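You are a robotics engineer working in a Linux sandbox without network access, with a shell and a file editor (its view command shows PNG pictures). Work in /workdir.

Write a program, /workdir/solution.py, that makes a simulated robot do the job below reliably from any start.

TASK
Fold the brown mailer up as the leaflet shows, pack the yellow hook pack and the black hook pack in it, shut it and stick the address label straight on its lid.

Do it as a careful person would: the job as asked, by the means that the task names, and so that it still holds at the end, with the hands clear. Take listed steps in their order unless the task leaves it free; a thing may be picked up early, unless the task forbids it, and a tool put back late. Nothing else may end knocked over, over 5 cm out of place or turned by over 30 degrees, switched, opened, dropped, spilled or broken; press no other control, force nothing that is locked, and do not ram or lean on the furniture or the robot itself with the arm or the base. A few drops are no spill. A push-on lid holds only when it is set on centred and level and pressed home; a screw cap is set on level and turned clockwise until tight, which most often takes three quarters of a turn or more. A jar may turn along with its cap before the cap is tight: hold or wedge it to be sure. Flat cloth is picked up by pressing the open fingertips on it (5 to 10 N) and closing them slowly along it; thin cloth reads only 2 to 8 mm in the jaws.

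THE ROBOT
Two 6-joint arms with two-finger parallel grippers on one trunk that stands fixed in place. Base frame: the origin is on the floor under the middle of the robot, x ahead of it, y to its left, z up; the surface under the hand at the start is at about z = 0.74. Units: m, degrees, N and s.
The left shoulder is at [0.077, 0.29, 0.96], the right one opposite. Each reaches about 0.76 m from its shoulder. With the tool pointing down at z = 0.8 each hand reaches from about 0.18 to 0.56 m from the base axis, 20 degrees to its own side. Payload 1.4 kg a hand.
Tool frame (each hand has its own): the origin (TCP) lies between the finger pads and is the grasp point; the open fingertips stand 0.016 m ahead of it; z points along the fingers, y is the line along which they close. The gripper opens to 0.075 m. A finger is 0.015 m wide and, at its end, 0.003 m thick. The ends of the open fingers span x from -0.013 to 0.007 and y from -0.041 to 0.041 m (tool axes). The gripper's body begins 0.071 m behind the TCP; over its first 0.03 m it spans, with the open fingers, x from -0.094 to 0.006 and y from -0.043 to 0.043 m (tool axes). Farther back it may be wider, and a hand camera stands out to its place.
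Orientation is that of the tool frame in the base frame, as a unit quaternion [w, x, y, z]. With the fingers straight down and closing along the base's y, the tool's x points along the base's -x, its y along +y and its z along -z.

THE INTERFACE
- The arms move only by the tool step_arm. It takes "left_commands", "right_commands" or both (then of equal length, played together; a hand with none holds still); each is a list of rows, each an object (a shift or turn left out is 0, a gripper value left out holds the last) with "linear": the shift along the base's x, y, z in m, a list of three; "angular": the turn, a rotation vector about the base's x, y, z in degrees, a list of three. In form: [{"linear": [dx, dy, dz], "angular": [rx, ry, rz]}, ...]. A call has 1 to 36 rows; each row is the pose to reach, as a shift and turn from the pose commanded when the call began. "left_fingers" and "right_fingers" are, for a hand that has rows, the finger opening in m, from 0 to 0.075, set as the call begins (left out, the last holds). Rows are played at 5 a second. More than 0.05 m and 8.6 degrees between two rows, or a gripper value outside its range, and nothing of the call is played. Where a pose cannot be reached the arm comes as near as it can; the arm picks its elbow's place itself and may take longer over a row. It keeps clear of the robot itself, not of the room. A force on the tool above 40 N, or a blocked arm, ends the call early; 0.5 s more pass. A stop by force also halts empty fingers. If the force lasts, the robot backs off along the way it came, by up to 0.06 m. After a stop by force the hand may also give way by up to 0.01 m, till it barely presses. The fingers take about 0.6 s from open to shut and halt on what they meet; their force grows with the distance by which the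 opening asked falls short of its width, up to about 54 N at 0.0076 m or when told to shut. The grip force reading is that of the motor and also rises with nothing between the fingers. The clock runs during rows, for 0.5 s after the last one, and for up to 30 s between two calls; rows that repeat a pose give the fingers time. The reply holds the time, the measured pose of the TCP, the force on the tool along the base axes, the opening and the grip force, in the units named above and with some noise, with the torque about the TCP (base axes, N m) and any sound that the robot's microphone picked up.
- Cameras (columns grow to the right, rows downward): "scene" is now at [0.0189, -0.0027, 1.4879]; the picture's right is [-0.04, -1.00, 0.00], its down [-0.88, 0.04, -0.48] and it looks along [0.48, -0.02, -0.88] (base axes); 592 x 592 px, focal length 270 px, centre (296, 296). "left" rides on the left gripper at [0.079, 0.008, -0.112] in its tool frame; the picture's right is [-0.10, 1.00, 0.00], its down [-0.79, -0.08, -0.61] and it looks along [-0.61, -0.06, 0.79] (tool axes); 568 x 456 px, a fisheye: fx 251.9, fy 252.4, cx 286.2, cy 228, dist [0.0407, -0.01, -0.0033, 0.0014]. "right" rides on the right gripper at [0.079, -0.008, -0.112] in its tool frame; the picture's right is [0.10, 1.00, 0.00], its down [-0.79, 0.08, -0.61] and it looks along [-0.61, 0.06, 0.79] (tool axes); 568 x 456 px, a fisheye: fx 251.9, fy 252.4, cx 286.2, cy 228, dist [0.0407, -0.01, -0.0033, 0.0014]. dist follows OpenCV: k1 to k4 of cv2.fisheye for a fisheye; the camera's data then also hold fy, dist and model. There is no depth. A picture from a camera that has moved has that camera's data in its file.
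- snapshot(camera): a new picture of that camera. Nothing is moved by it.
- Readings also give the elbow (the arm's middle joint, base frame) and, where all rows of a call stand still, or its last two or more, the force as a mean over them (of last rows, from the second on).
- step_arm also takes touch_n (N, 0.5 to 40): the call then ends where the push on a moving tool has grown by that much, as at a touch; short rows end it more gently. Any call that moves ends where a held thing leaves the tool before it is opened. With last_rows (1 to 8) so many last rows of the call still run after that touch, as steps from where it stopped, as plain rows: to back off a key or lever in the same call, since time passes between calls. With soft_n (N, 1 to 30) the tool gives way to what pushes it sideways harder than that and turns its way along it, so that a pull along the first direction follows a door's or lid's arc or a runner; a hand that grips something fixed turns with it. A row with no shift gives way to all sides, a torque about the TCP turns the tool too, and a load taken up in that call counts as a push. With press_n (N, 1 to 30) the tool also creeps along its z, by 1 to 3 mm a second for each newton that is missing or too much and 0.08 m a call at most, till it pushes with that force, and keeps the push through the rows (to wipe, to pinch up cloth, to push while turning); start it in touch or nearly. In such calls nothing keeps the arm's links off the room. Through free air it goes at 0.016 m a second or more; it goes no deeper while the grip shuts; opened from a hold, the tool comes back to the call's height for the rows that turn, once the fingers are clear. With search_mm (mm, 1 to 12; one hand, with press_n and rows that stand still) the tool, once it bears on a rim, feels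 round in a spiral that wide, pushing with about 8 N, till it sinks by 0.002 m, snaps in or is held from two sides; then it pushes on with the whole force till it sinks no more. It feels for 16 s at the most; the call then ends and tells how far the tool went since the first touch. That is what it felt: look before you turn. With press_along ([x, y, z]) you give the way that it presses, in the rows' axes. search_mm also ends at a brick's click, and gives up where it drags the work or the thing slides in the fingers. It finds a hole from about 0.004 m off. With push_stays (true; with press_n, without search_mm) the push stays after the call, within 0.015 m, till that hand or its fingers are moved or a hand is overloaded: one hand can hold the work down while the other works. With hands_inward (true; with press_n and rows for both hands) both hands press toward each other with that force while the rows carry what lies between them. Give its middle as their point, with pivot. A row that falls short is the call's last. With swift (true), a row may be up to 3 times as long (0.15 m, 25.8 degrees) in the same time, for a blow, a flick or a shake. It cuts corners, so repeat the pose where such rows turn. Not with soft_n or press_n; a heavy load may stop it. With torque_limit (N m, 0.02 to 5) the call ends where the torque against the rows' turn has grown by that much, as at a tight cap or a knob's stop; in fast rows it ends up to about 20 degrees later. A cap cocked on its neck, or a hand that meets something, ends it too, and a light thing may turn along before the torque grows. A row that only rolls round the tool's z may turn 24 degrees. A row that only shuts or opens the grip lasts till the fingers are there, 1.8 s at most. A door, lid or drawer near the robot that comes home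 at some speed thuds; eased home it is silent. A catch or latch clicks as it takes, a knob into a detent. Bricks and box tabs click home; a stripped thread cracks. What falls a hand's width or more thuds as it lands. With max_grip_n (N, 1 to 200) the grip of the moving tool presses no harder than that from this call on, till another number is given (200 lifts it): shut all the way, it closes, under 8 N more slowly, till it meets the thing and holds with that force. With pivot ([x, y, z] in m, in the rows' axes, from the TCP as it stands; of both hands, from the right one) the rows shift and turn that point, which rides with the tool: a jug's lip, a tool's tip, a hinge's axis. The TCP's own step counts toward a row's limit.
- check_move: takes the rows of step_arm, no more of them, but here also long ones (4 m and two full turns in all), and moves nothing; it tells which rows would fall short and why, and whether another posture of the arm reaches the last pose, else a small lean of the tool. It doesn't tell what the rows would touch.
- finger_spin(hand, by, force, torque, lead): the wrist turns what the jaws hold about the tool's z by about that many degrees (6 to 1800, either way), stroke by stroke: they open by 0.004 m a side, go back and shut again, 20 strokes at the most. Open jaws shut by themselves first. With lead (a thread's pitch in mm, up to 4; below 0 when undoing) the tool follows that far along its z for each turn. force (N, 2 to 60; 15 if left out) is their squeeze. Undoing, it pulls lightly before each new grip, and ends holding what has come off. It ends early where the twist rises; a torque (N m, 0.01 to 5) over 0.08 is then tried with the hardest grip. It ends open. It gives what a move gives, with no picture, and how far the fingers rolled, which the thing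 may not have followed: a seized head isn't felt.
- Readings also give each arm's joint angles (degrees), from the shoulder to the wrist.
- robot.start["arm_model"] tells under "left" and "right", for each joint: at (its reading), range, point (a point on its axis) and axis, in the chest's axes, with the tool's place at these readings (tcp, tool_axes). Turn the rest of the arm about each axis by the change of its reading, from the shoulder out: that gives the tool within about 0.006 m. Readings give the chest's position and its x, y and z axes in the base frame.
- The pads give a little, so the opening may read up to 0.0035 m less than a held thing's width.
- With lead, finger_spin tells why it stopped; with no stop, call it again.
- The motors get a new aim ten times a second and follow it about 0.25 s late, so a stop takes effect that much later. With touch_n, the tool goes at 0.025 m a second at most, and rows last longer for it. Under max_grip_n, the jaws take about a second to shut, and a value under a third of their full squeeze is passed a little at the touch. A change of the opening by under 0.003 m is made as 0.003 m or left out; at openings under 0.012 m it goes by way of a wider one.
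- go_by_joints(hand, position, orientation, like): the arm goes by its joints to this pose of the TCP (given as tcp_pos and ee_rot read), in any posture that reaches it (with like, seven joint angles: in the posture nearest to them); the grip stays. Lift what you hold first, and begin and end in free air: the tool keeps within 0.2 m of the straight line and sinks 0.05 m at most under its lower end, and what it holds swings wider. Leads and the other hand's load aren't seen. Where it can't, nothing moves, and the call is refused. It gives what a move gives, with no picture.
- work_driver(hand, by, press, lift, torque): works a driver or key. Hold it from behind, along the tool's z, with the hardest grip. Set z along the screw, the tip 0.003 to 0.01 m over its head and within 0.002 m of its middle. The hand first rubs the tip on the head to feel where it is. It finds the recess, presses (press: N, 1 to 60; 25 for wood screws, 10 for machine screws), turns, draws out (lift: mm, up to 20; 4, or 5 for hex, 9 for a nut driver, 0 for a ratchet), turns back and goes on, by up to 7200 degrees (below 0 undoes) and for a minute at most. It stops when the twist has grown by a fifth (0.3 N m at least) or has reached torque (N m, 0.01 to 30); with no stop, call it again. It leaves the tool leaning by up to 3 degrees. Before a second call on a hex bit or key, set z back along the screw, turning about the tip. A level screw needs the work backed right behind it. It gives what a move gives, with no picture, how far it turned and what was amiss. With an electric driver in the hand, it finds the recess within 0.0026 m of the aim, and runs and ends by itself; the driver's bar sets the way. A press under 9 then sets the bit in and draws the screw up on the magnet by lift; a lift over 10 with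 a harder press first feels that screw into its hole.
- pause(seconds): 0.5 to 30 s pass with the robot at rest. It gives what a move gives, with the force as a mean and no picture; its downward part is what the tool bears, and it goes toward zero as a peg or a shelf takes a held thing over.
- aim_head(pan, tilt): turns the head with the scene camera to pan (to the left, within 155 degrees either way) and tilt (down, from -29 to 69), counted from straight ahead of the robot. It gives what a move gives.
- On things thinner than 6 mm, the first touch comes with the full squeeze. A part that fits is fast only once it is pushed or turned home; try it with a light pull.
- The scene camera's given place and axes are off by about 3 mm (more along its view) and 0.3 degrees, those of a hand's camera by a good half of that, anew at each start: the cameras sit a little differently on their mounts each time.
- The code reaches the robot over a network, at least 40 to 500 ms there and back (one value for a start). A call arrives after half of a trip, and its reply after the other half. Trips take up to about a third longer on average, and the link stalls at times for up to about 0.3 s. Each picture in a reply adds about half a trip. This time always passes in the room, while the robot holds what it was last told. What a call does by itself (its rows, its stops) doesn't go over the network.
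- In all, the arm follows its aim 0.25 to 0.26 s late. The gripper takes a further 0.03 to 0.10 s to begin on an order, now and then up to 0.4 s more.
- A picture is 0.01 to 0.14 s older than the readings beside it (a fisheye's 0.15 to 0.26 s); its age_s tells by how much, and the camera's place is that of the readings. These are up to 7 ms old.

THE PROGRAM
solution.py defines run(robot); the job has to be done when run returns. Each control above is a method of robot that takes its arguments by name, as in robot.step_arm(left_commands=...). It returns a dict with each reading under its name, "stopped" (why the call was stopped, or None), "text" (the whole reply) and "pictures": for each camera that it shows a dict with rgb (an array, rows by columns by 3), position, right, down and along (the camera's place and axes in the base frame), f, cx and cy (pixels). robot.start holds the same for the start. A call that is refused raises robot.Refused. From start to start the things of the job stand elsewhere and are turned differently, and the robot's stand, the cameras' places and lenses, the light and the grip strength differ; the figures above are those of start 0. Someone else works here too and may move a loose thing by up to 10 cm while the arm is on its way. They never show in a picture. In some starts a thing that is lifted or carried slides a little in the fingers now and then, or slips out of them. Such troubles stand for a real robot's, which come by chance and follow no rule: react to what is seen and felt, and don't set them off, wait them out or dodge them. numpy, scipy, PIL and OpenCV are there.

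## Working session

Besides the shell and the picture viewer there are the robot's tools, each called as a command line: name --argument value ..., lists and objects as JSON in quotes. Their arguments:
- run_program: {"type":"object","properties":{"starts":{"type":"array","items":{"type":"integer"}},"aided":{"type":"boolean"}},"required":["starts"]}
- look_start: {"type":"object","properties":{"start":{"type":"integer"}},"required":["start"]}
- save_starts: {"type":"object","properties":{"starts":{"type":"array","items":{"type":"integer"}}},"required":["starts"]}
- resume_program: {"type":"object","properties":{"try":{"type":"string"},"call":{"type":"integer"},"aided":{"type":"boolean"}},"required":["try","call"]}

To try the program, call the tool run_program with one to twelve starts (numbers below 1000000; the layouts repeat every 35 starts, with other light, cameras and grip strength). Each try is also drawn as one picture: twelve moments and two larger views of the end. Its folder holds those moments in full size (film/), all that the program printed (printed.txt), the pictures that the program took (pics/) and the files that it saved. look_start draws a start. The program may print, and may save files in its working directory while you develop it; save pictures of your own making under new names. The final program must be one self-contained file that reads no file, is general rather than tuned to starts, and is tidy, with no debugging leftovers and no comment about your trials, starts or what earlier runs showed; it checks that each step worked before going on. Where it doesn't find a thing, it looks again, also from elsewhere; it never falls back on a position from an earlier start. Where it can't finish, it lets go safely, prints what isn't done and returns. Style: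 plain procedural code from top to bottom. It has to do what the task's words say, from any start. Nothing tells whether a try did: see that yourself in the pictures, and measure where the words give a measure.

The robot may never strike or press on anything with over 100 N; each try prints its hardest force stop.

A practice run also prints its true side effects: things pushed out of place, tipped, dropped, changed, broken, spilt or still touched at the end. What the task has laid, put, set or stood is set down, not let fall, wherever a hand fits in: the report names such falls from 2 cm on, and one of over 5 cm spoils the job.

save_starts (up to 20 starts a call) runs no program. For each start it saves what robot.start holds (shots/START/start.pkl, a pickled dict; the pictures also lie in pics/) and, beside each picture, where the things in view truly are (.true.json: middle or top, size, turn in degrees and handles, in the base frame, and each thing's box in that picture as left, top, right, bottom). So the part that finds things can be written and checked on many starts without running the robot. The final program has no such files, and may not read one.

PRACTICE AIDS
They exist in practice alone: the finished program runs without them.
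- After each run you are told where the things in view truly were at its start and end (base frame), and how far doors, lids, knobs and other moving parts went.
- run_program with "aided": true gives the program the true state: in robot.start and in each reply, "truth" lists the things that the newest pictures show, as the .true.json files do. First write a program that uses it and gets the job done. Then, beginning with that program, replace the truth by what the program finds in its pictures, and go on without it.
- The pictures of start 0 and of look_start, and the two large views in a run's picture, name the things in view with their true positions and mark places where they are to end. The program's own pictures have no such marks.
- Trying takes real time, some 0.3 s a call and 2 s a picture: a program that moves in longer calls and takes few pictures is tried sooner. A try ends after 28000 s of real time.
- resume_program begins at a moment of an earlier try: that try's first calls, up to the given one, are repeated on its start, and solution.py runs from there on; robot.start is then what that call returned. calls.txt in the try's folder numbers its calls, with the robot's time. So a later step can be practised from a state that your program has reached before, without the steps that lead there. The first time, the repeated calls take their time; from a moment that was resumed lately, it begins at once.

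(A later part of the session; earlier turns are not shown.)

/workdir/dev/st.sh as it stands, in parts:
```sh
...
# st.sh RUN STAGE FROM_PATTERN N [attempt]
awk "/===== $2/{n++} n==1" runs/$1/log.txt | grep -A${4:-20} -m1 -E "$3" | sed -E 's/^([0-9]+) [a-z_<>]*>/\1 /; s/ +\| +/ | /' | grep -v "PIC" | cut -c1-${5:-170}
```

run_program --starts '[100,101,102,103,104,105,106,107,108,109,110,111]' --aided false

```text
start 100: the program ran to its end; ended at 832 s after 424 calls; force stops 0; side effects: none; picture: runs/119_start100/film.png
truly, at the start (base frame, m): brown mailer middle [0.448, 0.0, 0.741], turned -82.0 degrees; hook pack middle [0.547, 0.375, 0.749], turned 49.0 degrees; brown mailer inside top [0.452, 0.001, 0.743], turned -82.0 degrees; hook pack middle [0.572, 0.248, 0.749], turned 103.0 degrees; address label middle [0.657, -0.324, 0.815], turned -108.0 degrees; brown mailer front wall middle [0.362, -0.012, 0.741], turned to 0.0 degrees (shut 90.0, open 0.0); brown mailer right front ear middle [0.379, -0.121, 0.741], turned to -0.0 degrees (shut 90.0, open 0.0); brown mailer left front ear middle [0.348, 0.097, 0.741], turned to -0.0 degrees (shut 90.0, open 0.0); brown mailer right outer wall middle [0.465, -0.118, 0.741], turned to -0.0 degrees (shut 90.0, open 0.0); brown mailer left inner wall middle [0.422, 0.184, 0.741], turned to 0.0 degrees (shut 90.0, open 0.0); brown mailer left wall top middle [0.426, 0.151, 0.741], turned to 0.0 degrees (shut 90.0, open 0.0); brown mailer right wall top middle [0.47, -0.151, 0.741], turned to 0.0 degrees (shut 90.0, open 0.0); brown mailer left outer wall middle [0.431, 0.118, 0.741], turned to -0.0 degrees (shut 90.0, open 0.0); brown mailer right inner wall middle [0.475, -0.184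, 0.741], turned to 0.0 degrees (shut 90.0, open 0.0); door lever middle [0.189, 0.514, 1.021], turned to -0.0 degrees (shut 0.0, open 40.0); brown mailer back wall middle [0.534, 0.012, 0.741], turned to -0.0 degrees (shut 90.0, open 0.0)
truly, at the end (base frame, m): brown mailer inside top [0.428, 0.011, 0.743], turned -90.0 degrees; address label middle [0.428, -0.009, 0.802], turned -88.0 degrees; door lever middle [0.189, 0.514, 1.021], turned to -0.0 degrees (shut 0.0, open 40.0)
truly, parts that move: brown mailer front wall turns from 90 (shut) to 0 (open) degrees: 0 at the start, 0 to 94.4 on the way, 89.3 at the end; brown mailer right front ear turns from 90 (shut) to 0 (open) degrees: -0 at the start, -0 to 168.8 on the way, 89.5 at the end; brown mailer left front ear turns from 90 (shut) to 0 (open) degrees: -0 at the start, -0 to 168.7 on the way, 89.5 at the end; brown mailer right outer wall turns from 90 (shut) to 0 (open) degrees: -0 at the start, -0 to 90.4 on the way, 89.6 at the end; brown mailer left inner wall turns from 90 (shut) to 0 (open) degrees: 0 at the start, 0 to 111.9 on the way, 91.3 at the end; brown mailer left wall top turns from 90 (shut) to 0 (open) degrees: 0 at the start, 0 to 89.3 on the way, 88 at the end; brown mailer right wall top turns from 90 (shut) to 0 (open) degrees: 0 at the start, -0.3 to 98.4 on the way, 91.1 at the end; brown mailer left outer wall turns from 90 (shut) to 0 (open) degrees: -0 at the start, -0.6 to 90.4 on the way, 89.5 at the end
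[209] fold_side_right 
Setback: a move was cut short: stopped in row 4 (right hand): the arm was blocked; the commanded pose is now the measured one.
calls 424 t=832

start 101: the program ran to its end; ended at 971 s after 434 calls; force stops 0; side effects: none; picture: runs/119_start101/film.png
truly, at the start (base frame, m): brown mailer middle [0.286, 0.006, 0.741], turned -82.0 degrees; hook pack middle [0.355, 0.332, 0.749], turned 17.0 degrees; brown mailer inside top [0.29, 0.006, 0.743], turned -82.0 degrees; hook pack middle [0.572, 0.168, 0.749], turned 81.0 degrees; address label middle [0.501, -0.338, 0.815], turned -86.0 degrees; brown mailer right outer wall middle [0.303, -0.112, 0.741], turned to -0.0 degrees (shut 90.0, open 0.0); brown mailer right wall top middle [0.308, -0.146, 0.741], turned to 0.0 degrees (shut 90.0, open 0.0); brown mailer right inner wall middle [0.313, -0.178, 0.741], turned to 0.0 degrees (shut 90.0, open 0.0); brown mailer right back ear middle [0.386, -0.091, 0.741], turned to 0.0 degrees (shut 90.0, open 0.0); brown mailer right front ear middle [0.217, -0.115, 0.741], turned to -0.0 degrees (shut 90.0, open 0.0); brown mailer left inner wall middle [0.259, 0.19, 0.741], turned to 0.0 degrees (shut 90.0, open 0.0); brown mailer left wall top middle [0.264, 0.157, 0.741], turned to 0.0 degrees (shut 90.0, open 0.0); brown mailer back wall middle [0.372, 0.018, 0.741], turned to -0.0 degrees (shut 90.0, open 0.0); brown mailer front wall middle [0.2, -0.007, 0.741], turned to 0.0 degrees (shut 90.0, open 0.0); brown mailer left outer wall middle [0.269, 0.124, 0.741], turned to -0.0 degrees (shut 90.0, open 0.0); brown mailer left back ear middle [0.355, 0.127, 0.741], turned to 0.0 degrees (shut 90.0, open 0.0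)
truly, at the end (base frame, m): brown mailer inside top [0.389, 0.029, 0.743], turned -95.0 degrees; address label middle [0.385, 0.011, 0.802], turned -94.0 degrees; door lever middle [0.039, 0.514, 1.021], turned to -0.0 degrees (shut 0.0, open 40.0)
truly, parts that move: brown mailer right outer wall turns from 90 (shut) to 0 (open) degrees: -0 at the start, -0 to 90.5 on the way, 89.6 at the end; brown mailer right wall top turns from 90 (shut) to 0 (open) degrees: 0 at the start, -0.4 to 99.1 on the way, 93.1 at the end; brown mailer right inner wall turns from 90 (shut) to 0 (open) degrees: 0 at the start, 0 to 105.2 on the way, 86.2 at the end; brown mailer right back ear turns from 90 (shut) to 0 (open) degrees: 0 at the start, -17.4 to 172 on the way, 89.5 at the end; brown mailer right front ear turns from 90 (shut) to 0 (open) degrees: -0 at the start, -0 to 166.3 on the way, 89.5 at the end; brown mailer left inner wall turns from 90 (shut) to 0 (open) degrees: 0 at the start, 0 to 111.7 on the way, 90.4 at the end; brown mailer left wall top turns from 90 (shut) to 0 (open) degrees: 0 at the start, 0 to 90.2 on the way, 88.9 at the end; brown mailer back wall turns from 90 (shut) to 0 (open) degrees: -0 at the start, -0 to 144.7 on the way, 91.2 at the end
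[246] put_in_pack_black 
Setback: a pack is out of reach.
calls 434 t=971

start 102: the program ran to its end; ended at 996 s after 525 calls; force stops 3, the hardest at 62 N; side effects: none; picture: runs/119_start102/film.png
truly, at the start (base frame, m): brown mailer middle [0.297, 0.084, 0.741], turned -82.0 degrees; hook pack middle [0.408, 0.446, 0.749], turned -120.0 degrees; brown mailer inside top [0.301, 0.084, 0.743], turned -82.0 degrees; hook pack middle [0.569, 0.3, 0.749], turned -19.0 degrees; address label middle [0.448, -0.272, 0.815], turned -123.0 degrees; brown mailer right outer wall middle [0.312, -0.034, 0.741], turned to -0.0 degrees (shut 90.0, open 0.0); brown mailer right wall top middle [0.317, -0.068, 0.741], turned to 0.0 degrees (shut 90.0, open 0.0); brown mailer right front ear middle [0.226, -0.037, 0.741], turned to -0.0 degrees (shut 90.0, open 0.0); brown mailer right inner wall middle [0.321, -0.101, 0.741], turned to 0.0 degrees (shut 90.0, open 0.0); brown mailer right back ear middle [0.396, -0.014, 0.741], turned to 0.0 degrees (shut 90.0, open 0.0); brown mailer front wall middle [0.211, 0.072, 0.741], turned to 0.0 degrees (shut 90.0, open 0.0); brown mailer left wall top middle [0.276, 0.235, 0.741], turned to 0.0 degrees (shut 90.0, open 0.0); brown mailer left inner wall middle [0.272, 0.268, 0.741], turned to 0.0 degrees (shut 90.0, open 0.0); brown mailer left outer wall middle [0.281, 0.202, 0.741], turned to -0.0 degrees (shut 90.0, open 0.0); brown mailer left back ear middle [0.367, 0.204, 0.741], turned to 0.0 degrees (shut 90.0, open 0.0); brown mailer back wall middle [0.383, 0.095, 0.741], turned to -0.0 degrees (shut 90.0, open 0.0)
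truly, at the end (base frame, m): brown mailer inside top [0.409, 0.027, 0.743], turned -87.0 degrees; address label middle [0.408, 0.007, 0.802], turned -86.0 degrees; door lever middle [0.039, 0.514, 1.021], turned to -0.0 degrees (shut 0.0, open 40.0); brown mailer left wall top middle [0.4, 0.111, 0.803], turned to 82.0 degrees (shut 90.0, open 0.0)
truly, parts that move: brown mailer right outer wall turns from 90 (shut) to 0 (open) degrees: -0 at the start, -0 to 90.5 on the way, 89.6 at the end; brown mailer right wall top turns from 90 (shut) to 0 (open) degrees: 0 at the start, -0.4 to 98.5 on the way, 92.1 at the end; brown mailer right front ear turns from 90 (shut) to 0 (open) degrees: -0 at the start, -0 to 172 on the way, 89.5 at the end; brown mailer right inner wall turns from 90 (shut) to 0 (open) degrees: 0 at the start, 0 to 109.6 on the way, 87.3 at the end; brown mailer right back ear turns from 90 (shut) to 0 (open) degrees: 0 at the start, -17 to 172 on the way, 89.5 at the end; brown mailer front wall turns from 90 (shut) to 0 (open) degrees: 0 at the start, 0 to 95.7 on the way, 89.3 at the end; brown mailer left wall top turns from 90 (shut) to 0 (open) degrees: 0 at the start, -0.5 to 83.3 on the way, 82 at the end; brown mailer left inner wall turns from 90 (shut) to 0 (open) degrees: 0 at the start, -0.1 to 123.4 on the way, 97.3 at the end
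[162] fold_side_left 
Setback: a move was cut short: stopped in row 2 (left hand): the force on the tool passed its limit at 50 N (the readings are from after the stop); the commanded pose is now the measured one.
[198] fold_side_left 
Setback: a move was cut short: stopped in row 2 (left hand): the force on the tool passed its limit at 62 N (the readings are from after the stop); the commanded pose is now the measured one.
[236] fold_side_left 
Setback: a move was cut short: stopped in row 3 (left hand): the force on the tool passed its limit at 52 N (the readings are from after the stop); the commanded pose is now the measured one.
calls 525 t=996

start 103: the program ran to its end; ended at 380 s after 188 calls; force stops 2, the hardest at 40 N; side effects: none; picture: runs/119_start103/film.png
truly, at the start (base frame, m): brown mailer middle [0.314, 0.05, 0.741], turned -96.0 degrees; hook pack middle [0.34, 0.413, 0.749], turned -6.0 degrees; brown mailer inside top [0.318, 0.05, 0.743], turned -96.0 degrees; hook pack middle [0.549, 0.283, 0.749], turned -3.0 degrees; address label middle [0.334, -0.346, 0.815], turned -56.0 degrees; brown mailer left wall top middle [0.332, 0.202, 0.741], turned to 0.0 degrees (shut 90.0, open 0.0); brown mailer left inner wall middle [0.335, 0.235, 0.741], turned to 0.0 degrees (shut 90.0, open 0.0); brown mailer right outer wall middle [0.301, -0.068, 0.741], turned to -0.0 degrees (shut 90.0, open 0.0); brown mailer left outer wall middle [0.328, 0.168, 0.741], turned to -0.0 degrees (shut 90.0, open 0.0); brown mailer right front ear middle [0.217, -0.049, 0.741], turned to -0.0 degrees (shut 90.0, open 0.0); brown mailer right wall top middle [0.297, -0.102, 0.741], turned to 0.0 degrees (shut 90.0, open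 0.0); brown mailer front wall middle [0.228, 0.06, 0.741], turned to 0.0 degrees (shut 90.0, open 0.0); brown mailer left back ear middle [0.412, 0.15, 0.741], turned to 0.0 degrees (shut 90.0, open 0.0); brown mailer right inner wall middle [0.294, -0.135, 0.741], turned to 0.0 degrees (shut 90.0, open 0.0); brown mailer left front ear middle [0.242, 0.169, 0.741], turned to -0.0 degrees (shut 90.0, open 0.0); brown mailer right back ear middle [0.387, -0.069, 0.741], turned to 0.0 degrees (shut 90.0, open 0.0)
truly, at the end (base frame, m): brown mailer middle [0.372, 0.013, 0.742], turned -100.0 degrees; hook pack middle [0.34, 0.413, 0.749], turned -6.0 degrees; brown mailer inside top [0.376, 0.012, 0.743], turned -100.0 degrees; hook pack middle [0.549, 0.283, 0.749], turned -3.0 degrees; address label middle [0.334, -0.346, 0.815], turned -56.0 degrees; door lever middle [0.039, 0.514, 1.021], turned to -0.0 degrees (shut 0.0, open 40.0); label feeder middle [0.368, -0.323, 0.777], turned -56.0 degrees
truly, parts that move: brown mailer left wall top turns from 90 (shut) to 0 (open) degrees: 0 at the start, 0 to 0.1 on the way, 0 at the end; brown mailer left inner wall turns from 90 (shut) to 0 (open) degrees: 0 at the start, 0 to 0 on the way, -0 at the end; brown mailer right outer wall turns from 90 (shut) to 0 (open) degrees: -0 at the start, -0.1 to 0.9 on the way, 0 at the end; brown mailer left outer wall turns from 90 (shut) to 0 (open) degrees: -0 at the start, -0.1 to 1.1 on the way, 0.2 at the end; brown mailer right front ear turns from 90 (shut) to 0 (open) degrees: -0 at the start, -0 to 47.7 on the way, 24.1 at the end; brown mailer right wall top turns from 90 (shut) to 0 (open) degrees: 0 at the start, -0.2 to 0.1 on the way, -0.2 at the end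; brown mailer front wall turns from 90 (shut) to 0 (open) degrees: 0 at the start, 0 to 95.6 on the way, 50.9 at the end; brown mailer left back ear turns from 90 (shut) to 0 (open) degrees: 0 at the start, 0 to 0.3 on the way, 0.3 at the end
[113] fold_back_wall 
Setback: a move was cut short: stopped in row 4 (right hand): the force on the tool passed its limit at 40 N (the readings are from after the stop); the commanded pose is now the measured one.
[127] fold_back_wall 
Setback: a move was cut short: the pose is out of reach.
[152] fold_back_wall 
Setback: a move was cut short: the pose is out of reach.
[178] fold_back_wall 
Setback: a move was cut short: stopped in row 4 (right hand): the force on the tool passed its limit at 40 N (the readings are from after the stop); the commanded pose is now the measured one.
Giving up. Not done: fold the back wall, fold the left side, fold the right side, press the sides home, pack the yellow hook pack, pack the black hook pack, fold the left wing, fold the right wing, fold the tuck flap, shut the lid, stick the label on.
calls 188 t=380

start 104: the program ran to its end; ended at 866 s after 436 calls; force stops 0; side effects: none; picture: runs/119_start104/film.png
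truly, at the start (base frame, m): brown mailer middle [0.422, 0.076, 0.741], turned -115.0 degrees; hook pack middle [0.342, 0.418, 0.749], turned -77.0 degrees; brown mailer inside top [0.425, 0.075, 0.743], turned -115.0 degrees; hook pack middle [0.638, 0.291, 0.749], turned 46.0 degrees; address label middle [0.527, -0.223, 0.815], turned -129.0 degrees; brown mailer right front ear middle [0.298, 0.012, 0.741], turned to -0.0 degrees (shut 90.0, open 0.0); brown mailer right wall top middle [0.358, -0.062, 0.741], turned to 0.0 degrees (shut 90.0, open 0.0); brown mailer right inner wall middle [0.344, -0.093, 0.741], turned to 0.0 degrees (shut 90.0, open 0.0); brown mailer right outer wall middle [0.372, -0.032, 0.741], turned to -0.0 degrees (shut 90.0, open 0.0); brown mailer front wall middle [0.343, 0.113, 0.741], turned to 0.0 degrees (shut 90.0, open 0.0); brown mailer right back ear middle [0.454, -0.059, 0.741], turned to 0.0 degrees (shut 90.0, open 0.0); brown mailer left front ear middle [0.39, 0.212, 0.741], turned to -0.0 degrees (shut 90.0, open 0.0); door lever middle [0.139, 0.514, 1.021], turned to -0.0 degrees (shut 0.0, open 40.0); brown mailer back wall middle [0.501, 0.04, 0.741], turned to -0.0 degrees (shut 90.0, open 0.0); brown mailer left outer wall middle [0.471, 0.185, 0.741], turned to -0.0 degrees (shut 90.0, open 0.0); brown mailer left wall top middle [0.486, 0.215, 0.741], turned to 0.0 degrees (shut 90.0, open 0.0)
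truly, at the end (base frame, m): brown mailer inside top [0.413, 0.067, 0.743], turned -92.0 degrees; address label middle [0.412, 0.046, 0.802], turned -92.0 degrees; door lever middle [0.139, 0.514, 1.021], turned to -0.0 degrees (shut 0.0, open 40.0); brown mailer left wall top middle [0.412, 0.152, 0.803], turned to 85.8 degrees (shut 90.0, open 0.0)
truly, parts that move: brown mailer right front ear turns from 90 (shut) to 0 (open) degrees: -0 at the start, -0 to 171.7 on the way, 89.5 at the end; brown mailer right wall top turns from 90 (shut) to 0 (open) degrees: 0 at the start, -0.4 to 99.2 on the way, 92.8 at the end; brown mailer right inner wall turns from 90 (shut) to 0 (open) degrees: 0 at the start, 0 to 107.8 on the way, 86.6 at the end; brown mailer right outer wall turns from 90 (shut) to 0 (open) degrees: -0 at the start, -0.9 to 90.4 on the way, 89.6 at the end; brown mailer front wall turns from 90 (shut) to 0 (open) degrees: 0 at the start, 0 to 92.4 on the way, 89.4 at the end; brown mailer right back ear turns from 90 (shut) to 0 (open) degrees: 0 at the start, -16.5 to 168.9 on the way, 89.5 at the end; brown mailer left front ear turns from 90 (shut) to 0 (open) degrees: -0 at the start, -0 to 172 on the way, 89.5 at the end; door lever turns from 0 (shut) to 40 (open) degrees: -0 at the start, -0 to -0 on the way, -0 at the end
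[27] fold_front_wall 
Setback: a move was cut short: the pose is out of reach.
[249] put_in_pack_black 
Setback: the black pack was not caught.
calls 436 t=866

start 105: the program ran to its end; ended at 596 s after 290 calls; force stops 1, the hardest at 56 N; side effects: none; picture: runs/119_start105/film.png
truly, at the start (base frame, m): brown mailer middle [0.391, 0.018, 0.741], turned -100.0 degrees; hook pack middle [0.32, 0.259, 0.749], turned -74.0 degrees; brown mailer inside top [0.395, 0.017, 0.743], turned -100.0 degrees; hook pack middle [0.467, 0.33, 0.749], turned 12.0 degrees; address label middle [0.5, -0.372, 0.815], turned -109.0 degrees; brown mailer right front ear middle [0.287, -0.075, 0.741], turned to -0.0 degrees (shut 90.0, open 0.0); brown mailer front wall middle [0.306, 0.033, 0.741], turned to 0.0 degrees (shut 90.0, open 0.0); brown mailer right outer wall middle [0.37, -0.099, 0.741], turned to -0.0 degrees (shut 90.0, open 0.0); brown mailer right wall top middle [0.364, -0.133, 0.741], turned to 0.0 degrees (shut 90.0, open 0.0); brown mailer left front ear middle [0.327, 0.141, 0.741], turned to -0.0 degrees (shut 90.0, open 0.0); brown mailer right inner wall middle [0.358, -0.165, 0.741], turned to 0.0 degrees (shut 90.0, open 0.0); brown mailer left wall top middle [0.419, 0.168, 0.741], turned to 0.0 degrees (shut 90.0, open 0.0); brown mailer left outer wall middle [0.413, 0.135, 0.741], turned to -0.0 degrees (shut 90.0, open 0.0); brown mailer left inner wall middle [0.425, 0.201, 0.741], turned to 0.0 degrees (shut 90.0, open 0.0); brown mailer right back ear middle [0.456, -0.106, 0.741], turned to 0.0 degrees (shut 90.0, open 0.0); brown mailer back wall middle [0.477, 0.002, 0.741], turned to -0.0 degrees (shut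 90.0, open 0.0)
truly, at the end (base frame, m): brown mailer middle [0.509, -0.009, 0.741], turned -89.0 degrees; hook pack middle [0.32, 0.26, 0.749], turned -75.0 degrees; brown mailer inside top [0.513, -0.009, 0.743], turned -89.0 degrees; hook pack middle [0.467, 0.33, 0.749], turned 12.0 degrees; address label middle [0.5, -0.372, 0.815], turned -109.0 degrees; door lever middle [0.089, 0.464, 1.021], turned to -0.0 degrees (shut 0.0, open 40.0)
truly, parts that move: brown mailer right front ear turns from 90 (shut) to 0 (open) degrees: -0 at the start, -0 to 47 on the way, 24 at the end; brown mailer front wall turns from 90 (shut) to 0 (open) degrees: 0 at the start, 0 to 95.5 on the way, 51.6 at the end; brown mailer right outer wall turns from 90 (shut) to 0 (open) degrees: -0 at the start, -0 to 2.4 on the way, 0.2 at the end; brown mailer right wall top turns from 90 (shut) to 0 (open) degrees: 0 at the start, -0.5 to 4.3 on the way, 0.8 at the end; brown mailer left front ear turns from 90 (shut) to 0 (open) degrees: -0 at the start, -0 to 171.9 on the way, 89.4 at the end; brown mailer right inner wall turns from 90 (shut) to 0 (open) degrees: 0 at the start, 0 to 0.5 on the way, 0.3 at the end; brown mailer left wall top turns from 90 (shut) to 0 (open) degrees: 0 at the start, 0 to 64.3 on the way, 34.1 at the end; brown mailer left outer wall turns from 90 (shut) to 0 (open) degrees: -0 at the start, -0.9 to 92.6 on the way, 52.7 at the end
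[165] fold_side_left 
Setback: a move was cut short: stopped in row 2 (left hand): the force on the tool passed its limit at 56 N (the readings are from after the stop); the commanded pose is now the measured one.
[201] fold_side_left 
Setback: a move was cut short: stopped in row 3 (left hand): the arm was blocked; the commanded pose is now the measured one.
[235] fold_side_left 
Setback: a move was cut short: stopped in row 3 (left hand): the arm was blocked; the commanded pose is now the measured one.
[279] fold_side_left 
Setback: a move was cut short: stopped in row 4 (left hand): the arm was blocked; the commanded pose is now the measured one.
Giving up. Not done: fold the left side, fold the right side, press the sides home, pack the yellow hook pack, pack the black hook pack, fold the left wing, fold the right wing, fold the tuck flap, shut the lid, stick the label on.
calls 290 t=596

start 106: the program ran to its end; ended at 873 s after 397 calls; force stops 0; side effects: none; picture: runs/119_start106/film.png
truly, at the start (base frame, m): brown mailer middle [0.445, 0.027, 0.741], turned -107.0 degrees; hook pack middle [0.612, 0.18, 0.749], turned -153.0 degrees; brown mailer inside top [0.448, 0.026, 0.743], turned -107.0 degrees; hook pack middle [0.561, 0.351, 0.749], turned -29.0 degrees; address label middle [0.652, -0.274, 0.815], turned -115.0 degrees; brown mailer left front ear middle [0.394, 0.157, 0.741], turned to -0.0 degrees (shut 90.0, open 0.0); brown mailer right front ear middle [0.331, -0.054, 0.741], turned to -0.0 degrees (shut 90.0, open 0.0); brown mailer front wall middle [0.362, 0.052, 0.741], turned to 0.0 degrees (shut 90.0, open 0.0); brown mailer right wall top middle [0.4, -0.119, 0.741], turned to 0.0 degrees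 (shut 90.0, open 0.0); brown mailer right outer wall middle [0.41, -0.087, 0.741], turned to -0.0 degrees (shut 90.0, open 0.0); brown mailer right inner wall middle [0.391, -0.151, 0.741], turned to 0.0 degrees (shut 90.0, open 0.0); brown mailer left outer wall middle [0.479, 0.141, 0.741], turned to -0.0 degrees (shut 90.0, open 0.0); brown mailer left wall top middle [0.489, 0.173, 0.741], turned to 0.0 degrees (shut 90.0, open 0.0); brown mailer left inner wall middle [0.499, 0.205, 0.741], turned to 0.0 degrees (shut 90.0, open 0.0); brown mailer right back ear middle [0.495, -0.103, 0.741], turned to 0.0 degrees (shut 90.0, open 0.0); brown mailer left back ear middle [0.558, 0.107, 0.741], turned to 0.0 degrees (shut 90.0, open 0.0)
truly, at the end (base frame, m): brown mailer inside top [0.409, -0.004, 0.743], turned -90.0 degrees; address label middle [0.405, -0.025, 0.802], turned -89.0 degrees; door lever middle [0.189, 0.464, 1.021], turned to -0.0 degrees (shut 0.0, open 40.0)
truly, parts that move: brown mailer left front ear turns from 90 (shut) to 0 (open) degrees: -0 at the start, -0 to 172 on the way, 89.5 at the end; brown mailer right front ear turns from 90 (shut) to 0 (open) degrees: -0 at the start, -0 to 172 on the way, 89.5 at the end; brown mailer front wall turns from 90 (shut) to 0 (open) degrees: 0 at the start, 0 to 94.6 on the way, 89.4 at the end; brown mailer right wall top turns from 90 (shut) to 0 (open) degrees: 0 at the start, -0.5 to 98.9 on the way, 92 at the end; brown mailer right outer wall turns from 90 (shut) to 0 (open) degrees: -0 at the start, -0.3 to 90.5 on the way, 89.6 at the end; brown mailer right inner wall turns from 90 (shut) to 0 (open) degrees: 0 at the start, 0 to 109.2 on the way, 87.4 at the end; brown mailer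 left outer wall turns from 90 (shut) to 0 (open) degrees: -0 at the start, -0.5 to 90.5 on the way, 89.6 at the end; brown mailer left wall top turns from 90 (shut) to 0 (open) degrees: 0 at the start, 0 to 92.5 on the way, 91.3 at the end
calls 397 t=873

start 107: the program ran to its end; ended at 810 s after 404 calls; force stops 0; side effects: none; picture: runs/119_start107/film.png
truly, at the start (base frame, m): brown mailer middle [0.365, 0.083, 0.741], turned -81.0 degrees; hook pack middle [0.601, 0.335, 0.749], turned 17.0 degrees; brown mailer inside top [0.369, 0.084, 0.743], turned -81.0 degrees; hook pack middle [0.483, 0.345, 0.749], turned -138.0 degrees; address label middle [0.52, -0.214, 0.815], turned -106.0 degrees; brown mailer right front ear middle [0.297, -0.039, 0.741], turned to -0.0 degrees (shut 90.0, open 0.0); brown mailer left wall top middle [0.341, 0.234, 0.741], turned to 0.0 degrees (shut 90.0, open 0.0); brown mailer left inner wall middle [0.336, 0.267, 0.741], turned to 0.0 degrees (shut 90.0, open 0.0); brown mailer left outer wall middle [0.347, 0.201, 0.741], turned to -0.0 degrees (shut 90.0, open 0.0); brown mailer left front ear middle [0.263, 0.179, 0.741], turned to -0.0 degrees (shut 90.0, open 0.0); brown mailer right outer wall middle [0.383, -0.034, 0.741], turned to -0.0 degrees (shut 90.0, open 0.0); brown mailer right wall top middle [0.388, -0.068, 0.741], turned to 0.0 degrees (shut 90.0, open 0.0); brown mailer front wall middle [0.279, 0.07, 0.741], turned to 0.0 degrees (shut 90.0, open 0.0); brown mailer right inner wall middle [0.393, -0.101, 0.741], turned to 0.0 degrees (shut 90.0, open 0.0); brown mailer left back ear middle [0.433, 0.205, 0.741], turned to 0.0 degrees (shut 90.0, open 0.0); brown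 mailer right back ear middle [0.466, -0.012, 0.741], turned to 0.0 degrees (shut 90.0, open 0.0)
truly, at the end (base frame, m): brown mailer inside top [0.408, 0.072, 0.743], turned -90.0 degrees; address label middle [0.401, 0.052, 0.802], turned -88.0 degrees; door lever middle [0.089, 0.464, 1.021], turned to -0.0 degrees (shut 0.0, open 40.0); brown mailer left wall top middle [0.403, 0.157, 0.802], turned to 90.9 degrees (shut 90.0, open 0.0)
truly, parts that move: brown mailer right front ear turns from 90 (shut) to 0 (open) degrees: -0 at the start, -0 to 167.6 on the way, 89.5 at the end; brown mailer left wall top turns from 90 (shut) to 0 (open) degrees: 0 at the start, -0.1 to 92.2 on the way, 90.9 at the end; brown mailer left inner wall turns from 90 (shut) to 0 (open) degrees: 0 at the start, 0 to 113.5 on the way, 88.5 at the end; brown mailer left outer wall turns from 90 (shut) to 0 (open) degrees: -0 at the start, -1.2 to 90.5 on the way, 89.6 at the end; brown mailer left front ear turns from 90 (shut) to 0 (open) degrees: -0 at the start, -0 to 171.7 on the way, 89.5 at the end; brown mailer right outer wall turns from 90 (shut) to 0 (open) degrees: -0 at the start, -0 to 90.4 on the way, 89.6 at the end; brown mailer right wall top turns from 90 (shut) to 0 (open) degrees: 0 at the start, -0.3 to 98.1 on the way, 92.6 at the end; brown mailer front wall turns from 90 (shut) to 0 (open) degrees: 0 at the start, 0 to 95.5 on the way, 89.4 at the end
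calls 404 t=810

start 108: the program ran to its end; ended at 801 s after 413 calls; force stops 0; side effects: none; picture: runs/119_start108/film.png
truly, at the start (base frame, m): brown mailer middle [0.372, 0.139, 0.741], turned -87.0 degrees; hook pack middle [0.673, 0.357, 0.749], turned -72.0 degrees; brown mailer inside top [0.376, 0.14, 0.743], turned -87.0 degrees; hook pack middle [0.563, 0.449, 0.749], turned 26.0 degrees; address label middle [0.433, -0.264, 0.815], turned -69.0 degrees; brown mailer right front ear middle [0.291, 0.026, 0.741], turned to -0.0 degrees (shut 90.0, open 0.0); brown mailer left front ear middle [0.281, 0.245, 0.741], turned to -0.0 degrees (shut 90.0, open 0.0); brown mailer left outer wall middle [0.366, 0.258, 0.741], turned to -0.0 degrees (shut 90.0, open 0.0); brown mailer left wall top middle [0.365, 0.292, 0.741], turned to 0.0 degrees (shut 90.0, open 0.0); brown mailer left inner wall middle [0.363, 0.325, 0.741], turned to 0.0 degrees (shut 90.0, open 0.0); brown mailer right wall top middle [0.379, -0.013, 0.741], turned to 0.0 degrees (shut 90.0, open 0.0); brown mailer right outer wall middle [0.377, 0.02, 0.741], turned to -0.0 degrees (shut 90.0, open 0.0); brown mailer right inner wall middle [0.381, -0.047, 0.741], turned to 0.0 degrees (shut 90.0, open 0.0); brown mailer front wall middle [0.285, 0.135, 0.741], turned to -0.0 degrees (shut 90.0, open 0.0); brown mailer left back ear middle [0.452, 0.253, 0.741], turned to 0.0 degrees (shut 90.0, open 0.0); brown mailer right back ear middle [0.463, 0.034, 0.741], turned to 0.0 degrees (shut 90.0, open 0.0)
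truly, at the end (base frame, m): brown mailer inside top [0.418, 0.061, 0.743], turned -89.0 degrees; address label middle [0.413, 0.043, 0.802], turned -89.0 degrees; door lever middle [0.139, 0.564, 1.021], turned to -0.0 degrees (shut 0.0, open 40.0); brown mailer left wall top middle [0.412, 0.146, 0.802], turned to 92.7 degrees (shut 90.0, open 0.0)
truly, parts that move: brown mailer right front ear turns from 90 (shut) to 0 (open) degrees: -0 at the start, -0 to 167.2 on the way, 89.5 at the end; brown mailer left front ear turns from 90 (shut) to 0 (open) degrees: -0 at the start, -0 to 172 on the way, 89.5 at the end; brown mailer left outer wall turns from 90 (shut) to 0 (open) degrees: -0 at the start, -0 to 90.5 on the way, 89.6 at the end; brown mailer left wall top turns from 90 (shut) to 0 (open) degrees: 0 at the start, 0 to 94 on the way, 92.7 at the end; brown mailer left inner wall turns from 90 (shut) to 0 (open) degrees: 0 at the start, 0 to 111.6 on the way, 86.6 at the end; brown mailer right wall top turns from 90 (shut) to 0 (open) degrees: 0 at the start, -0.4 to 98.9 on the way, 93.9 at the end; brown mailer right outer wall turns from 90 (shut) to 0 (open) degrees: -0 at the start, -0 to 90.4 on the way, 89.6 at the end; brown mailer right inner wall turns from 90 (shut) to 0 (open) degrees: 0 at the start, 0 to 105.8 on the way, 85.5 at the end
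calls 413 t=800

start 109: the program ran to its end; ended at 815 s after 414 calls; force stops 0; side effects: none; picture: runs/119_start109/film.png
truly, at the start (base frame, m): brown mailer middle [0.382, 0.228, 0.741], turned -59.0 degrees; hook pack middle [0.224, 0.516, 0.749], turned -63.0 degrees; brown mailer inside top [0.386, 0.231, 0.743], turned -59.0 degrees; hook pack middle [0.327, 0.571, 0.749], turned 138.0 degrees; address label middle [0.713, 0.163, 0.815], turned -23.0 degrees; brown mailer right front ear middle [0.365, 0.09, 0.741], turned to -0.0 degrees (shut 90.0, open 0.0); brown mailer left front ear middle [0.253, 0.279, 0.741], turned to -0.0 degrees (shut 90.0, open 0.0); brown mailer left wall top middle [0.304, 0.36, 0.741], turned to 0.0 degrees (shut 90.0, open 0.0); brown mailer left outer wall middle [0.322, 0.331, 0.741], turned to -0.0 degrees (shut 90.0, open 0.0); brown mailer left inner wall middle [0.287, 0.389, 0.741], turned to 0.0 degrees (shut 90.0, open 0.0); brown mailer front wall middle [0.308, 0.184, 0.741], turned to 0.0 degrees (shut 90.0, open 0.0); brown mailer right outer wall middle [0.443, 0.126, 0.741], turned to -0.0 degrees (shut 90.0, open 0.0); brown mailer left back ear middle [0.4, 0.367, 0.741], turned to 0.0 degrees (shut 90.0, open 0.0); brown mailer right wall top middle [0.46, 0.097, 0.741], turned to 0.0 degrees (shut 90.0, open 0.0); brown mailer right inner wall middle [0.477, 0.068, 0.741], turned to 0.0 degrees (shut 90.0, open 0.0); brown mailer back wall middle [0.457, 0.273, 0.741], turned to -0.0 degrees (shut 90.0, open 0.0)
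truly, at the end (base frame, m): brown mailer inside top [0.411, 0.092, 0.743], turned -96.0 degrees; address label middle [0.402, 0.074, 0.802], turned -95.0 degrees; door lever middle [-0.195, 0.391, 1.021], turned to -0.0 degrees (shut 0.0, open 40.0)
truly, parts that move: brown mailer right front ear turns from 90 (shut) to 0 (open) degrees: -0 at the start, -0 to 172 on the way, 89.5 at the end; brown mailer left front ear turns from 90 (shut) to 0 (open) degrees: -0 at the start, -0 to 172 on the way, 89.5 at the end; brown mailer left wall top turns from 90 (shut) to 0 (open) degrees: 0 at the start, 0 to 94 on the way, 92.7 at the end; brown mailer left outer wall turns from 90 (shut) to 0 (open) degrees: -0 at the start, -0.9 to 90.5 on the way, 89.6 at the end; brown mailer left inner wall turns from 90 (shut) to 0 (open) degrees: 0 at the start, 0 to 113.5 on the way, 86.6 at the end; brown mailer front wall turns from 90 (shut) to 0 (open) degrees: 0 at the start, 0 to 95.5 on the way, 89.4 at the end; brown mailer right outer wall turns from 90 (shut) to 0 (open) degrees: -0 at the start, -0.2 to 90.4 on the way, 89.6 at the end; brown mailer left back ear turns from 90 (shut) to 0 (open) degrees: 0 at the start, -20.4 to 157 on the way, 89.5 at the end
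calls 414 t=815

start 110: the program ran to its end; ended at 835 s after 447 calls; force stops 0; side effects: none; picture: runs/119_start110/film.png
truly, at the start (base frame, m): brown mailer middle [0.356, 0.132, 0.741], turned -109.0 degrees; hook pack middle [0.597, 0.316, 0.749], turned -113.0 degrees; brown mailer inside top [0.36, 0.131, 0.743], turned -109.0 degrees; hook pack middle [0.588, 0.46, 0.749], turned 126.0 degrees; address label middle [0.47, -0.232, 0.815], turned -75.0 degrees; brown mailer left front ear middle [0.311, 0.264, 0.741], turned to -0.0 degrees (shut 90.0, open 0.0); brown mailer right wall top middle [0.306, -0.012, 0.741], turned to 0.0 degrees (shut 90.0, open 0.0); brown mailer right inner wall middle [0.295, -0.044, 0.741], turned to 0.0 degrees (shut 90.0, open 0.0); brown mailer right outer wall middle [0.317, 0.02, 0.741], turned to -0.0 degrees (shut 90.0, open 0.0); brown mailer right front ear middle [0.239, 0.056, 0.741], turned to -0.0 degrees (shut 90.0, open 0.0); brown mailer left outer wall middle [0.395, 0.245, 0.741], turned to -0.0 degrees (shut 90.0, open 0.0); brown mailer front wall middle [0.274, 0.161, 0.741], turned to 0.0 degrees (shut 90.0, open 0.0); brown mailer left wall top middle [0.406, 0.277, 0.741], turned to 0.0 degrees (shut 90.0, open 0.0); brown mailer right back ear middle [0.401, 0.0, 0.741], turned to 0.0 degrees (shut 90.0, open 0.0); brown mailer left inner wall middle [0.416, 0.308, 0.741], turned to 0.0 degrees (shut 90.0, open 0.0); brown mailer left back ear middle [0.473, 0.208, 0.741], turned to 0.0 degrees (shut 90.0, open 0.0)
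truly, at the end (base frame, m): brown mailer inside top [0.378, 0.059, 0.743], turned -86.0 degrees; address label middle [0.378, 0.038, 0.802], turned -85.0 degrees; door lever middle [0.089, 0.564, 1.021], turned to -0.0 degrees (shut 0.0, open 40.0); brown mailer left wall top middle [0.369, 0.143, 0.802], turned to 91.5 degrees (shut 90.0, open 0.0)
truly, parts that move: brown mailer left front ear turns from 90 (shut) to 0 (open) degrees: -0 at the start, -0 to 169.2 on the way, 89.5 at the end; brown mailer right wall top turns from 90 (shut) to 0 (open) degrees: 0 at the start, -0.3 to 99.4 on the way, 89.4 at the end; brown mailer right inner wall turns from 90 (shut) to 0 (open) degrees: 0 at the start, 0 to 108.4 on the way, 89.9 at the end; brown mailer right outer wall turns from 90 (shut) to 0 (open) degrees: -0 at the start, -0.1 to 90.4 on the way, 89.5 at the end; brown mailer right front ear turns from 90 (shut) to 0 (open) degrees: -0 at the start, -0 to 167.5 on the way, 89.5 at the end; brown mailer left outer wall turns from 90 (shut) to 0 (open) degrees: -0 at the start, -0.7 to 90.4 on the way, 89.6 at the end; brown mailer front wall turns from 90 (shut) to 0 (open) degrees: 0 at the start, 0 to 92.1 on the way, 89.4 at the end; brown mailer left wall top turns from 90 (shut) to 0 (open) degrees: 0 at the start, 0 to 92.8 on the way, 91.5 at the end
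[238] put_in_pack_black 
Setback: the left arm cannot reach its pose.
While clearing the left hand: the left arm cannot reach its pose.
While clearing the left hand: the left arm cannot reach its pose.
While clearing the left hand: the left arm cannot reach its pose.
calls 447 t=835

start 111: the program ran to its end; ended at 771 s after 402 calls; force stops 0; side effects: none; picture: runs/119_start111/film.png
truly, at the start (base frame, m): brown mailer middle [0.371, 0.12, 0.741], turned -87.0 degrees; hook pack middle [0.458, 0.401, 0.749], turned 123.0 degrees; brown mailer inside top [0.375, 0.12, 0.743], turned -87.0 degrees; hook pack middle [0.565, 0.474, 0.749], turned -147.0 degrees; address label middle [0.449, -0.262, 0.815], turned -112.0 degrees; brown mailer right front ear middle [0.291, 0.006, 0.741], turned to -0.0 degrees (shut 90.0, open 0.0); brown mailer right outer wall middle [0.377, 0.001, 0.741], turned to -0.0 degrees (shut 90.0, open 0.0); brown mailer right wall top middle [0.379, -0.032, 0.741], turned to 0.0 degrees (shut 90.0, open 0.0); brown mailer front wall middle [0.284, 0.115, 0.741], turned to 0.0 degrees (shut 90.0, open 0.0); brown mailer left front ear middle [0.279, 0.225, 0.741], turned to -0.0 degrees (shut 90.0, open 0.0); brown mailer left outer wall middle [0.364, 0.239, 0.741], turned to -0.0 degrees (shut 90.0, open 0.0); brown mailer left wall top middle [0.362, 0.273, 0.741], turned to 0.0 degrees (shut 90.0, open 0.0); brown mailer right inner wall middle [0.381, -0.066, 0.741], turned to 0.0 degrees (shut 90.0, open 0.0); brown mailer left inner wall middle [0.36, 0.306, 0.741], turned to 0.0 degrees (shut 90.0, open 0.0); brown mailer left back ear middle [0.45, 0.235, 0.741], turned to 0.0 degrees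 (shut 90.0, open 0.0); brown mailer right back ear middle [0.462, 0.015, 0.741], turned to 0.0 degrees (shut 90.0, open 0.0)
truly, at the end (base frame, m): brown mailer inside top [0.421, 0.039, 0.743], turned -91.0 degrees; address label middle [0.414, 0.021, 0.802], turned -90.0 degrees; door lever middle [0.089, 0.564, 1.021], turned to -0.0 degrees (shut 0.0, open 40.0); brown mailer left wall top middle [0.418, 0.124, 0.803], turned to 88.5 degrees (shut 90.0, open 0.0)
truly, parts that move: brown mailer right front ear turns from 90 (shut) to 0 (open) degrees: -0 at the start, -0 to 171.8 on the way, 89.5 at the end; brown mailer right outer wall turns from 90 (shut) to 0 (open) degrees: -0 at the start, -0.1 to 90.5 on the way, 89.6 at the end; brown mailer right wall top turns from 90 (shut) to 0 (open) degrees: 0 at the start, -0.3 to 98.4 on the way, 92.8 at the end; brown mailer front wall turns from 90 (shut) to 0 (open) degrees: 0 at the start, 0 to 91.2 on the way, 89.4 at the end; brown mailer left front ear turns from 90 (shut) to 0 (open) degrees: -0 at the start, -0 to 172 on the way, 89.5 at the end; brown mailer left outer wall turns from 90 (shut) to 0 (open) degrees: -0 at the start, -0.3 to 90.5 on the way, 89.5 at the end; brown mailer left wall top turns from 90 (shut) to 0 (open) degrees: 0 at the start, 0 to 89.8 on the way, 88.5 at the end; brown mailer right inner wall turns from 90 (shut) to 0 (open) degrees: 0 at the start, 0 to 108.4 on the way, 86.6 at the end
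calls 402 t=771
```

```bash
cd /workdir; sh(){ grep -v PIC runs/$1/log.txt | awk -v a=$2 -v b=$3 '$1+0>=a && $1+0<=b' | sed -E 's/^([0-9]+) [a-z_<>]*>/\1 /' | cut -c1-${4:-130}; }; echo 102; sh 119_start102 140 163; echo 105; sh 119_start105 144 166
```

```text
102
140 leave_lid L(89,150,79)d(-2,1,-1)F(-6,-3,2)w0.0 R(-61,-39,33)d(4,2,8)F(-1,-2,11)w2.6 |  
141 travel L(-30,235,27)d(-0,1,-1)F(0,-1,2)w0.0 |  
142 get_under_side R(-61,-47,42)d(2,0,3)F(1,2,1)w2.6 |  
143 get_under_side L(-30,190,7)d(5,11,-4)F(-2,4,3)w0.0 |  
144 get_under_side R(-60,-39,34)d(6,-3,8)F(-1,-4,14)w2.6 |  
146 raise_flat_side L(-20,148,90)d(-2,1,-3)F(-1,0,-1)w0.0 R(-63,-31,34)d(6,-3,7)F(-2,-4,13)w2.6 |  
147 raise_flat_side L(-4,78,79)d(0,3,-1)F(3,4,-1)w60.1 R(-63,-31,34)d(7,-3,7)F(-3,-5,14)w2.6 |  
148 roll_side L(-8,70,56)d(-0,0,3)F(1,2,2)w60.4 R(-63,-31,34)d(7,-3,7)F(-0,-3,15)w2.6 |  
149 roll_side L(5,74,44)d(8,-6,10)F(-1,1,4)w46.5 R(-63,-31,34)d(7,-2,8)F(1,-3,13)w2.6 |  
150 roll_side L(16,74,31)d(6,0,9)F(-3,1,9)w28.1 R(-63,-31,34)d(7,-2,8)F(-1,-3,16)w2.6 |  
151 roll_side L(36,78,24)d(-10,-3,13)F(0,0,-1)w28.1 R(-63,-31,34)d(9,-2,10)F(-0,-1,1)w2.6 |   !! stopped in row 1 (left hand): the
152 roll_side L(36,78,24)d(-6,-2,10)F(1,1,-0)w28.1 R(-63,-31,34)d(10,-1,10)F(-0,-1,2)w2.6 |   !! stopped in row 3 (left hand): the
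153 roll_side L(36,78,24)d(-1,-2,5)F(1,-0,-1)w28.4 R(-63,-31,34)d(11,-1,10)F(1,-1,2)w2.6 |   !! stopped in row 3 (left hand): the 
154 roll_side L(36,78,24)d(1,-1,4)F(0,1,0)w28.1 R(-63,-31,34)d(12,-0,10)F(1,-0,1)w2.6 |   !! stopped in row 2 (left hand): the hel
155 roll_side L(36,78,24)d(1,-1,4)F(-0,0,-0)w28.1 R(-63,-31,34)d(12,-0,10)F(1,-0,1)w2.6 |   !! stopped in row 1 (left hand): the h
156 roll_side L(36,78,24)d(1,-1,3)F(-3,1,5)w28.1 R(-63,-31,34)d(9,-0,8)F(-1,-2,13)w2.6 |  
157 insist L(36,78,24)d(2,-0,2)F(-4,0,5)w27.7 R(-63,-31,34)d(9,-0,8)F(-1,-2,12)w2.6 |  
158 insist L(36,78,24)d(2,-1,2)F(-2,1,5)w27.7 R(-63,-31,34)d(9,0,8)F(0,-3,13)w2.6 |  
159 roll_side L(36,85,24)d(2,-0,1)F(2,-1,-5)w12.5 R(-63,-31,34)d(9,-0,8)F(2,-3,12)w2.6 |  
160 grip L(36,85,24)d(2,0,1)F(0,-0,-3)w8.6 |  
161 press_home L(36,85,17)d(8,0,14)F(-8,3,24)w8.6 R(-63,-31,34)d(9,-0,8)F(1,-2,12)w2.6 |  
162 grip L(36,85,17)d(13,-3,20)F(0,0,-0)w13.9 |   !! stopped in row 2 (left hand): the force on the tool passed its limit at 50 N 
163 clear_hands L(40,86,26)d(-0,0,-0)F(1,0,0)w13.9 |  
105
144 get_under_side R(-57,-43,34)d(6,-2,6)F(-4,-2,11)w2.5 |  
146 raise_flat_side L(-20,148,90)d(-1,2,-2)F(-6,-0,2)w0.0 R(-60,-36,34)d(6,-2,6)F(-1,-3,12)w2.5 |  
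147 raise_flat_side L(-4,78,79)d(0,4,-2)F(2,4,0)w60.3 R(-60,-36,34)d(6,-2,6)F(-2,-2,11)w2.5 |  
148 roll_side L(-8,70,56)d(-0,0,2)F(-2,2,0)w60.3 R(-60,-36,34)d(6,-2,6)F(1,-1,13)w2.5 |  
149 roll_side L(5,74,44)d(6,-7,10)F(2,-1,4)w46.4 R(-60,-36,34)d(6,-2,6)F(-1,-2,12)w2.5 |  
150 roll_side L(16,74,31)d(1,-1,16)F(0,1,1)w26.9 R(-60,-36,34)d(8,0,8)F(-0,-0,0)w2.5 |   !! stopped in row 4 (left hand): the held
151 roll_side L(16,74,31)d(5,-0,10)F(-3,1,8)w26.9 R(-60,-36,34)d(8,-2,6)F(2,0,13)w2.5 |  
152 roll_side L(36,78,24)d(0,-3,10)F(-7,2,8)w27.1 R(-60,-36,34)d(12,-2,6)F(-2,-2,10)w2.5 |  
153 insist L(36,78,24)d(2,-3,9)F(-8,3,7)w27.1 R(-60,-36,34)d(12,-2,6)F(-1,-2,12)w2.5 |  
154 insist L(36,78,24)d(3,-3,8)F(-6,2,6)w26.9 R(-60,-36,34)d(12,-2,6)F(-0,-2,12)w2.5 |  
155 roll_side L(36,85,24)d(4,-5,8)F(-0,-0,3)w14.7 R(-60,-36,34)d(12,-2,6)F(1,-1,8)w2.5 |  
156 grip L(36,85,24)d(3,-7,9)F(-0,-2,3)w19.5 |  
157 grip L(36,85,24)d(3,-7,9)F(-0,-1,1)w30.7 |  
158 roll_side L(18,85,15)d(6,-11,9)F(2,-1,2)w30.7 R(-60,-36,34)d(12,-2,6)F(2,-1,10)w2.5 |  
159 grip L(18,85,15)d(4,-7,8)F(1,2,1)w15.3 |  
160 grip L(18,85,15)d(2,-6,6)F(1,-0,1)w30.2 |  
161 roll_side L(18,85,15)d(2,-6,6)F(0,0,0)w30.2 R(-60,-36,34)d(12,-2,6)F(1,-1,9)w2.5 |  
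162 grip L(18,85,15)d(3,-2,7)F(-1,-0,2)w8.6 |   !! stopped in row 6 (left hand): the arm was blocked; the commanded pose is now th
163 grip L(18,85,15)d(2,-3,6)F(2,-1,3)w8.6 |  
164 press_home L(36,85,17)d(-11,-9,5)F(-10,1,22)w8.6 R(-60,-36,34)d(13,-1,6)F(3,-1,9)w2.5 |  
165 grip L(36,85,17)d(-2,-10,12)F(-0,0,2)w13.9 |   !! stopped in row 2 (left hand): the force on the tool passed its limit at 56 N
166 clear_hands L(23,81,16)d(-0,-0,-0)F(-1,2,2)w13.9 |  
```

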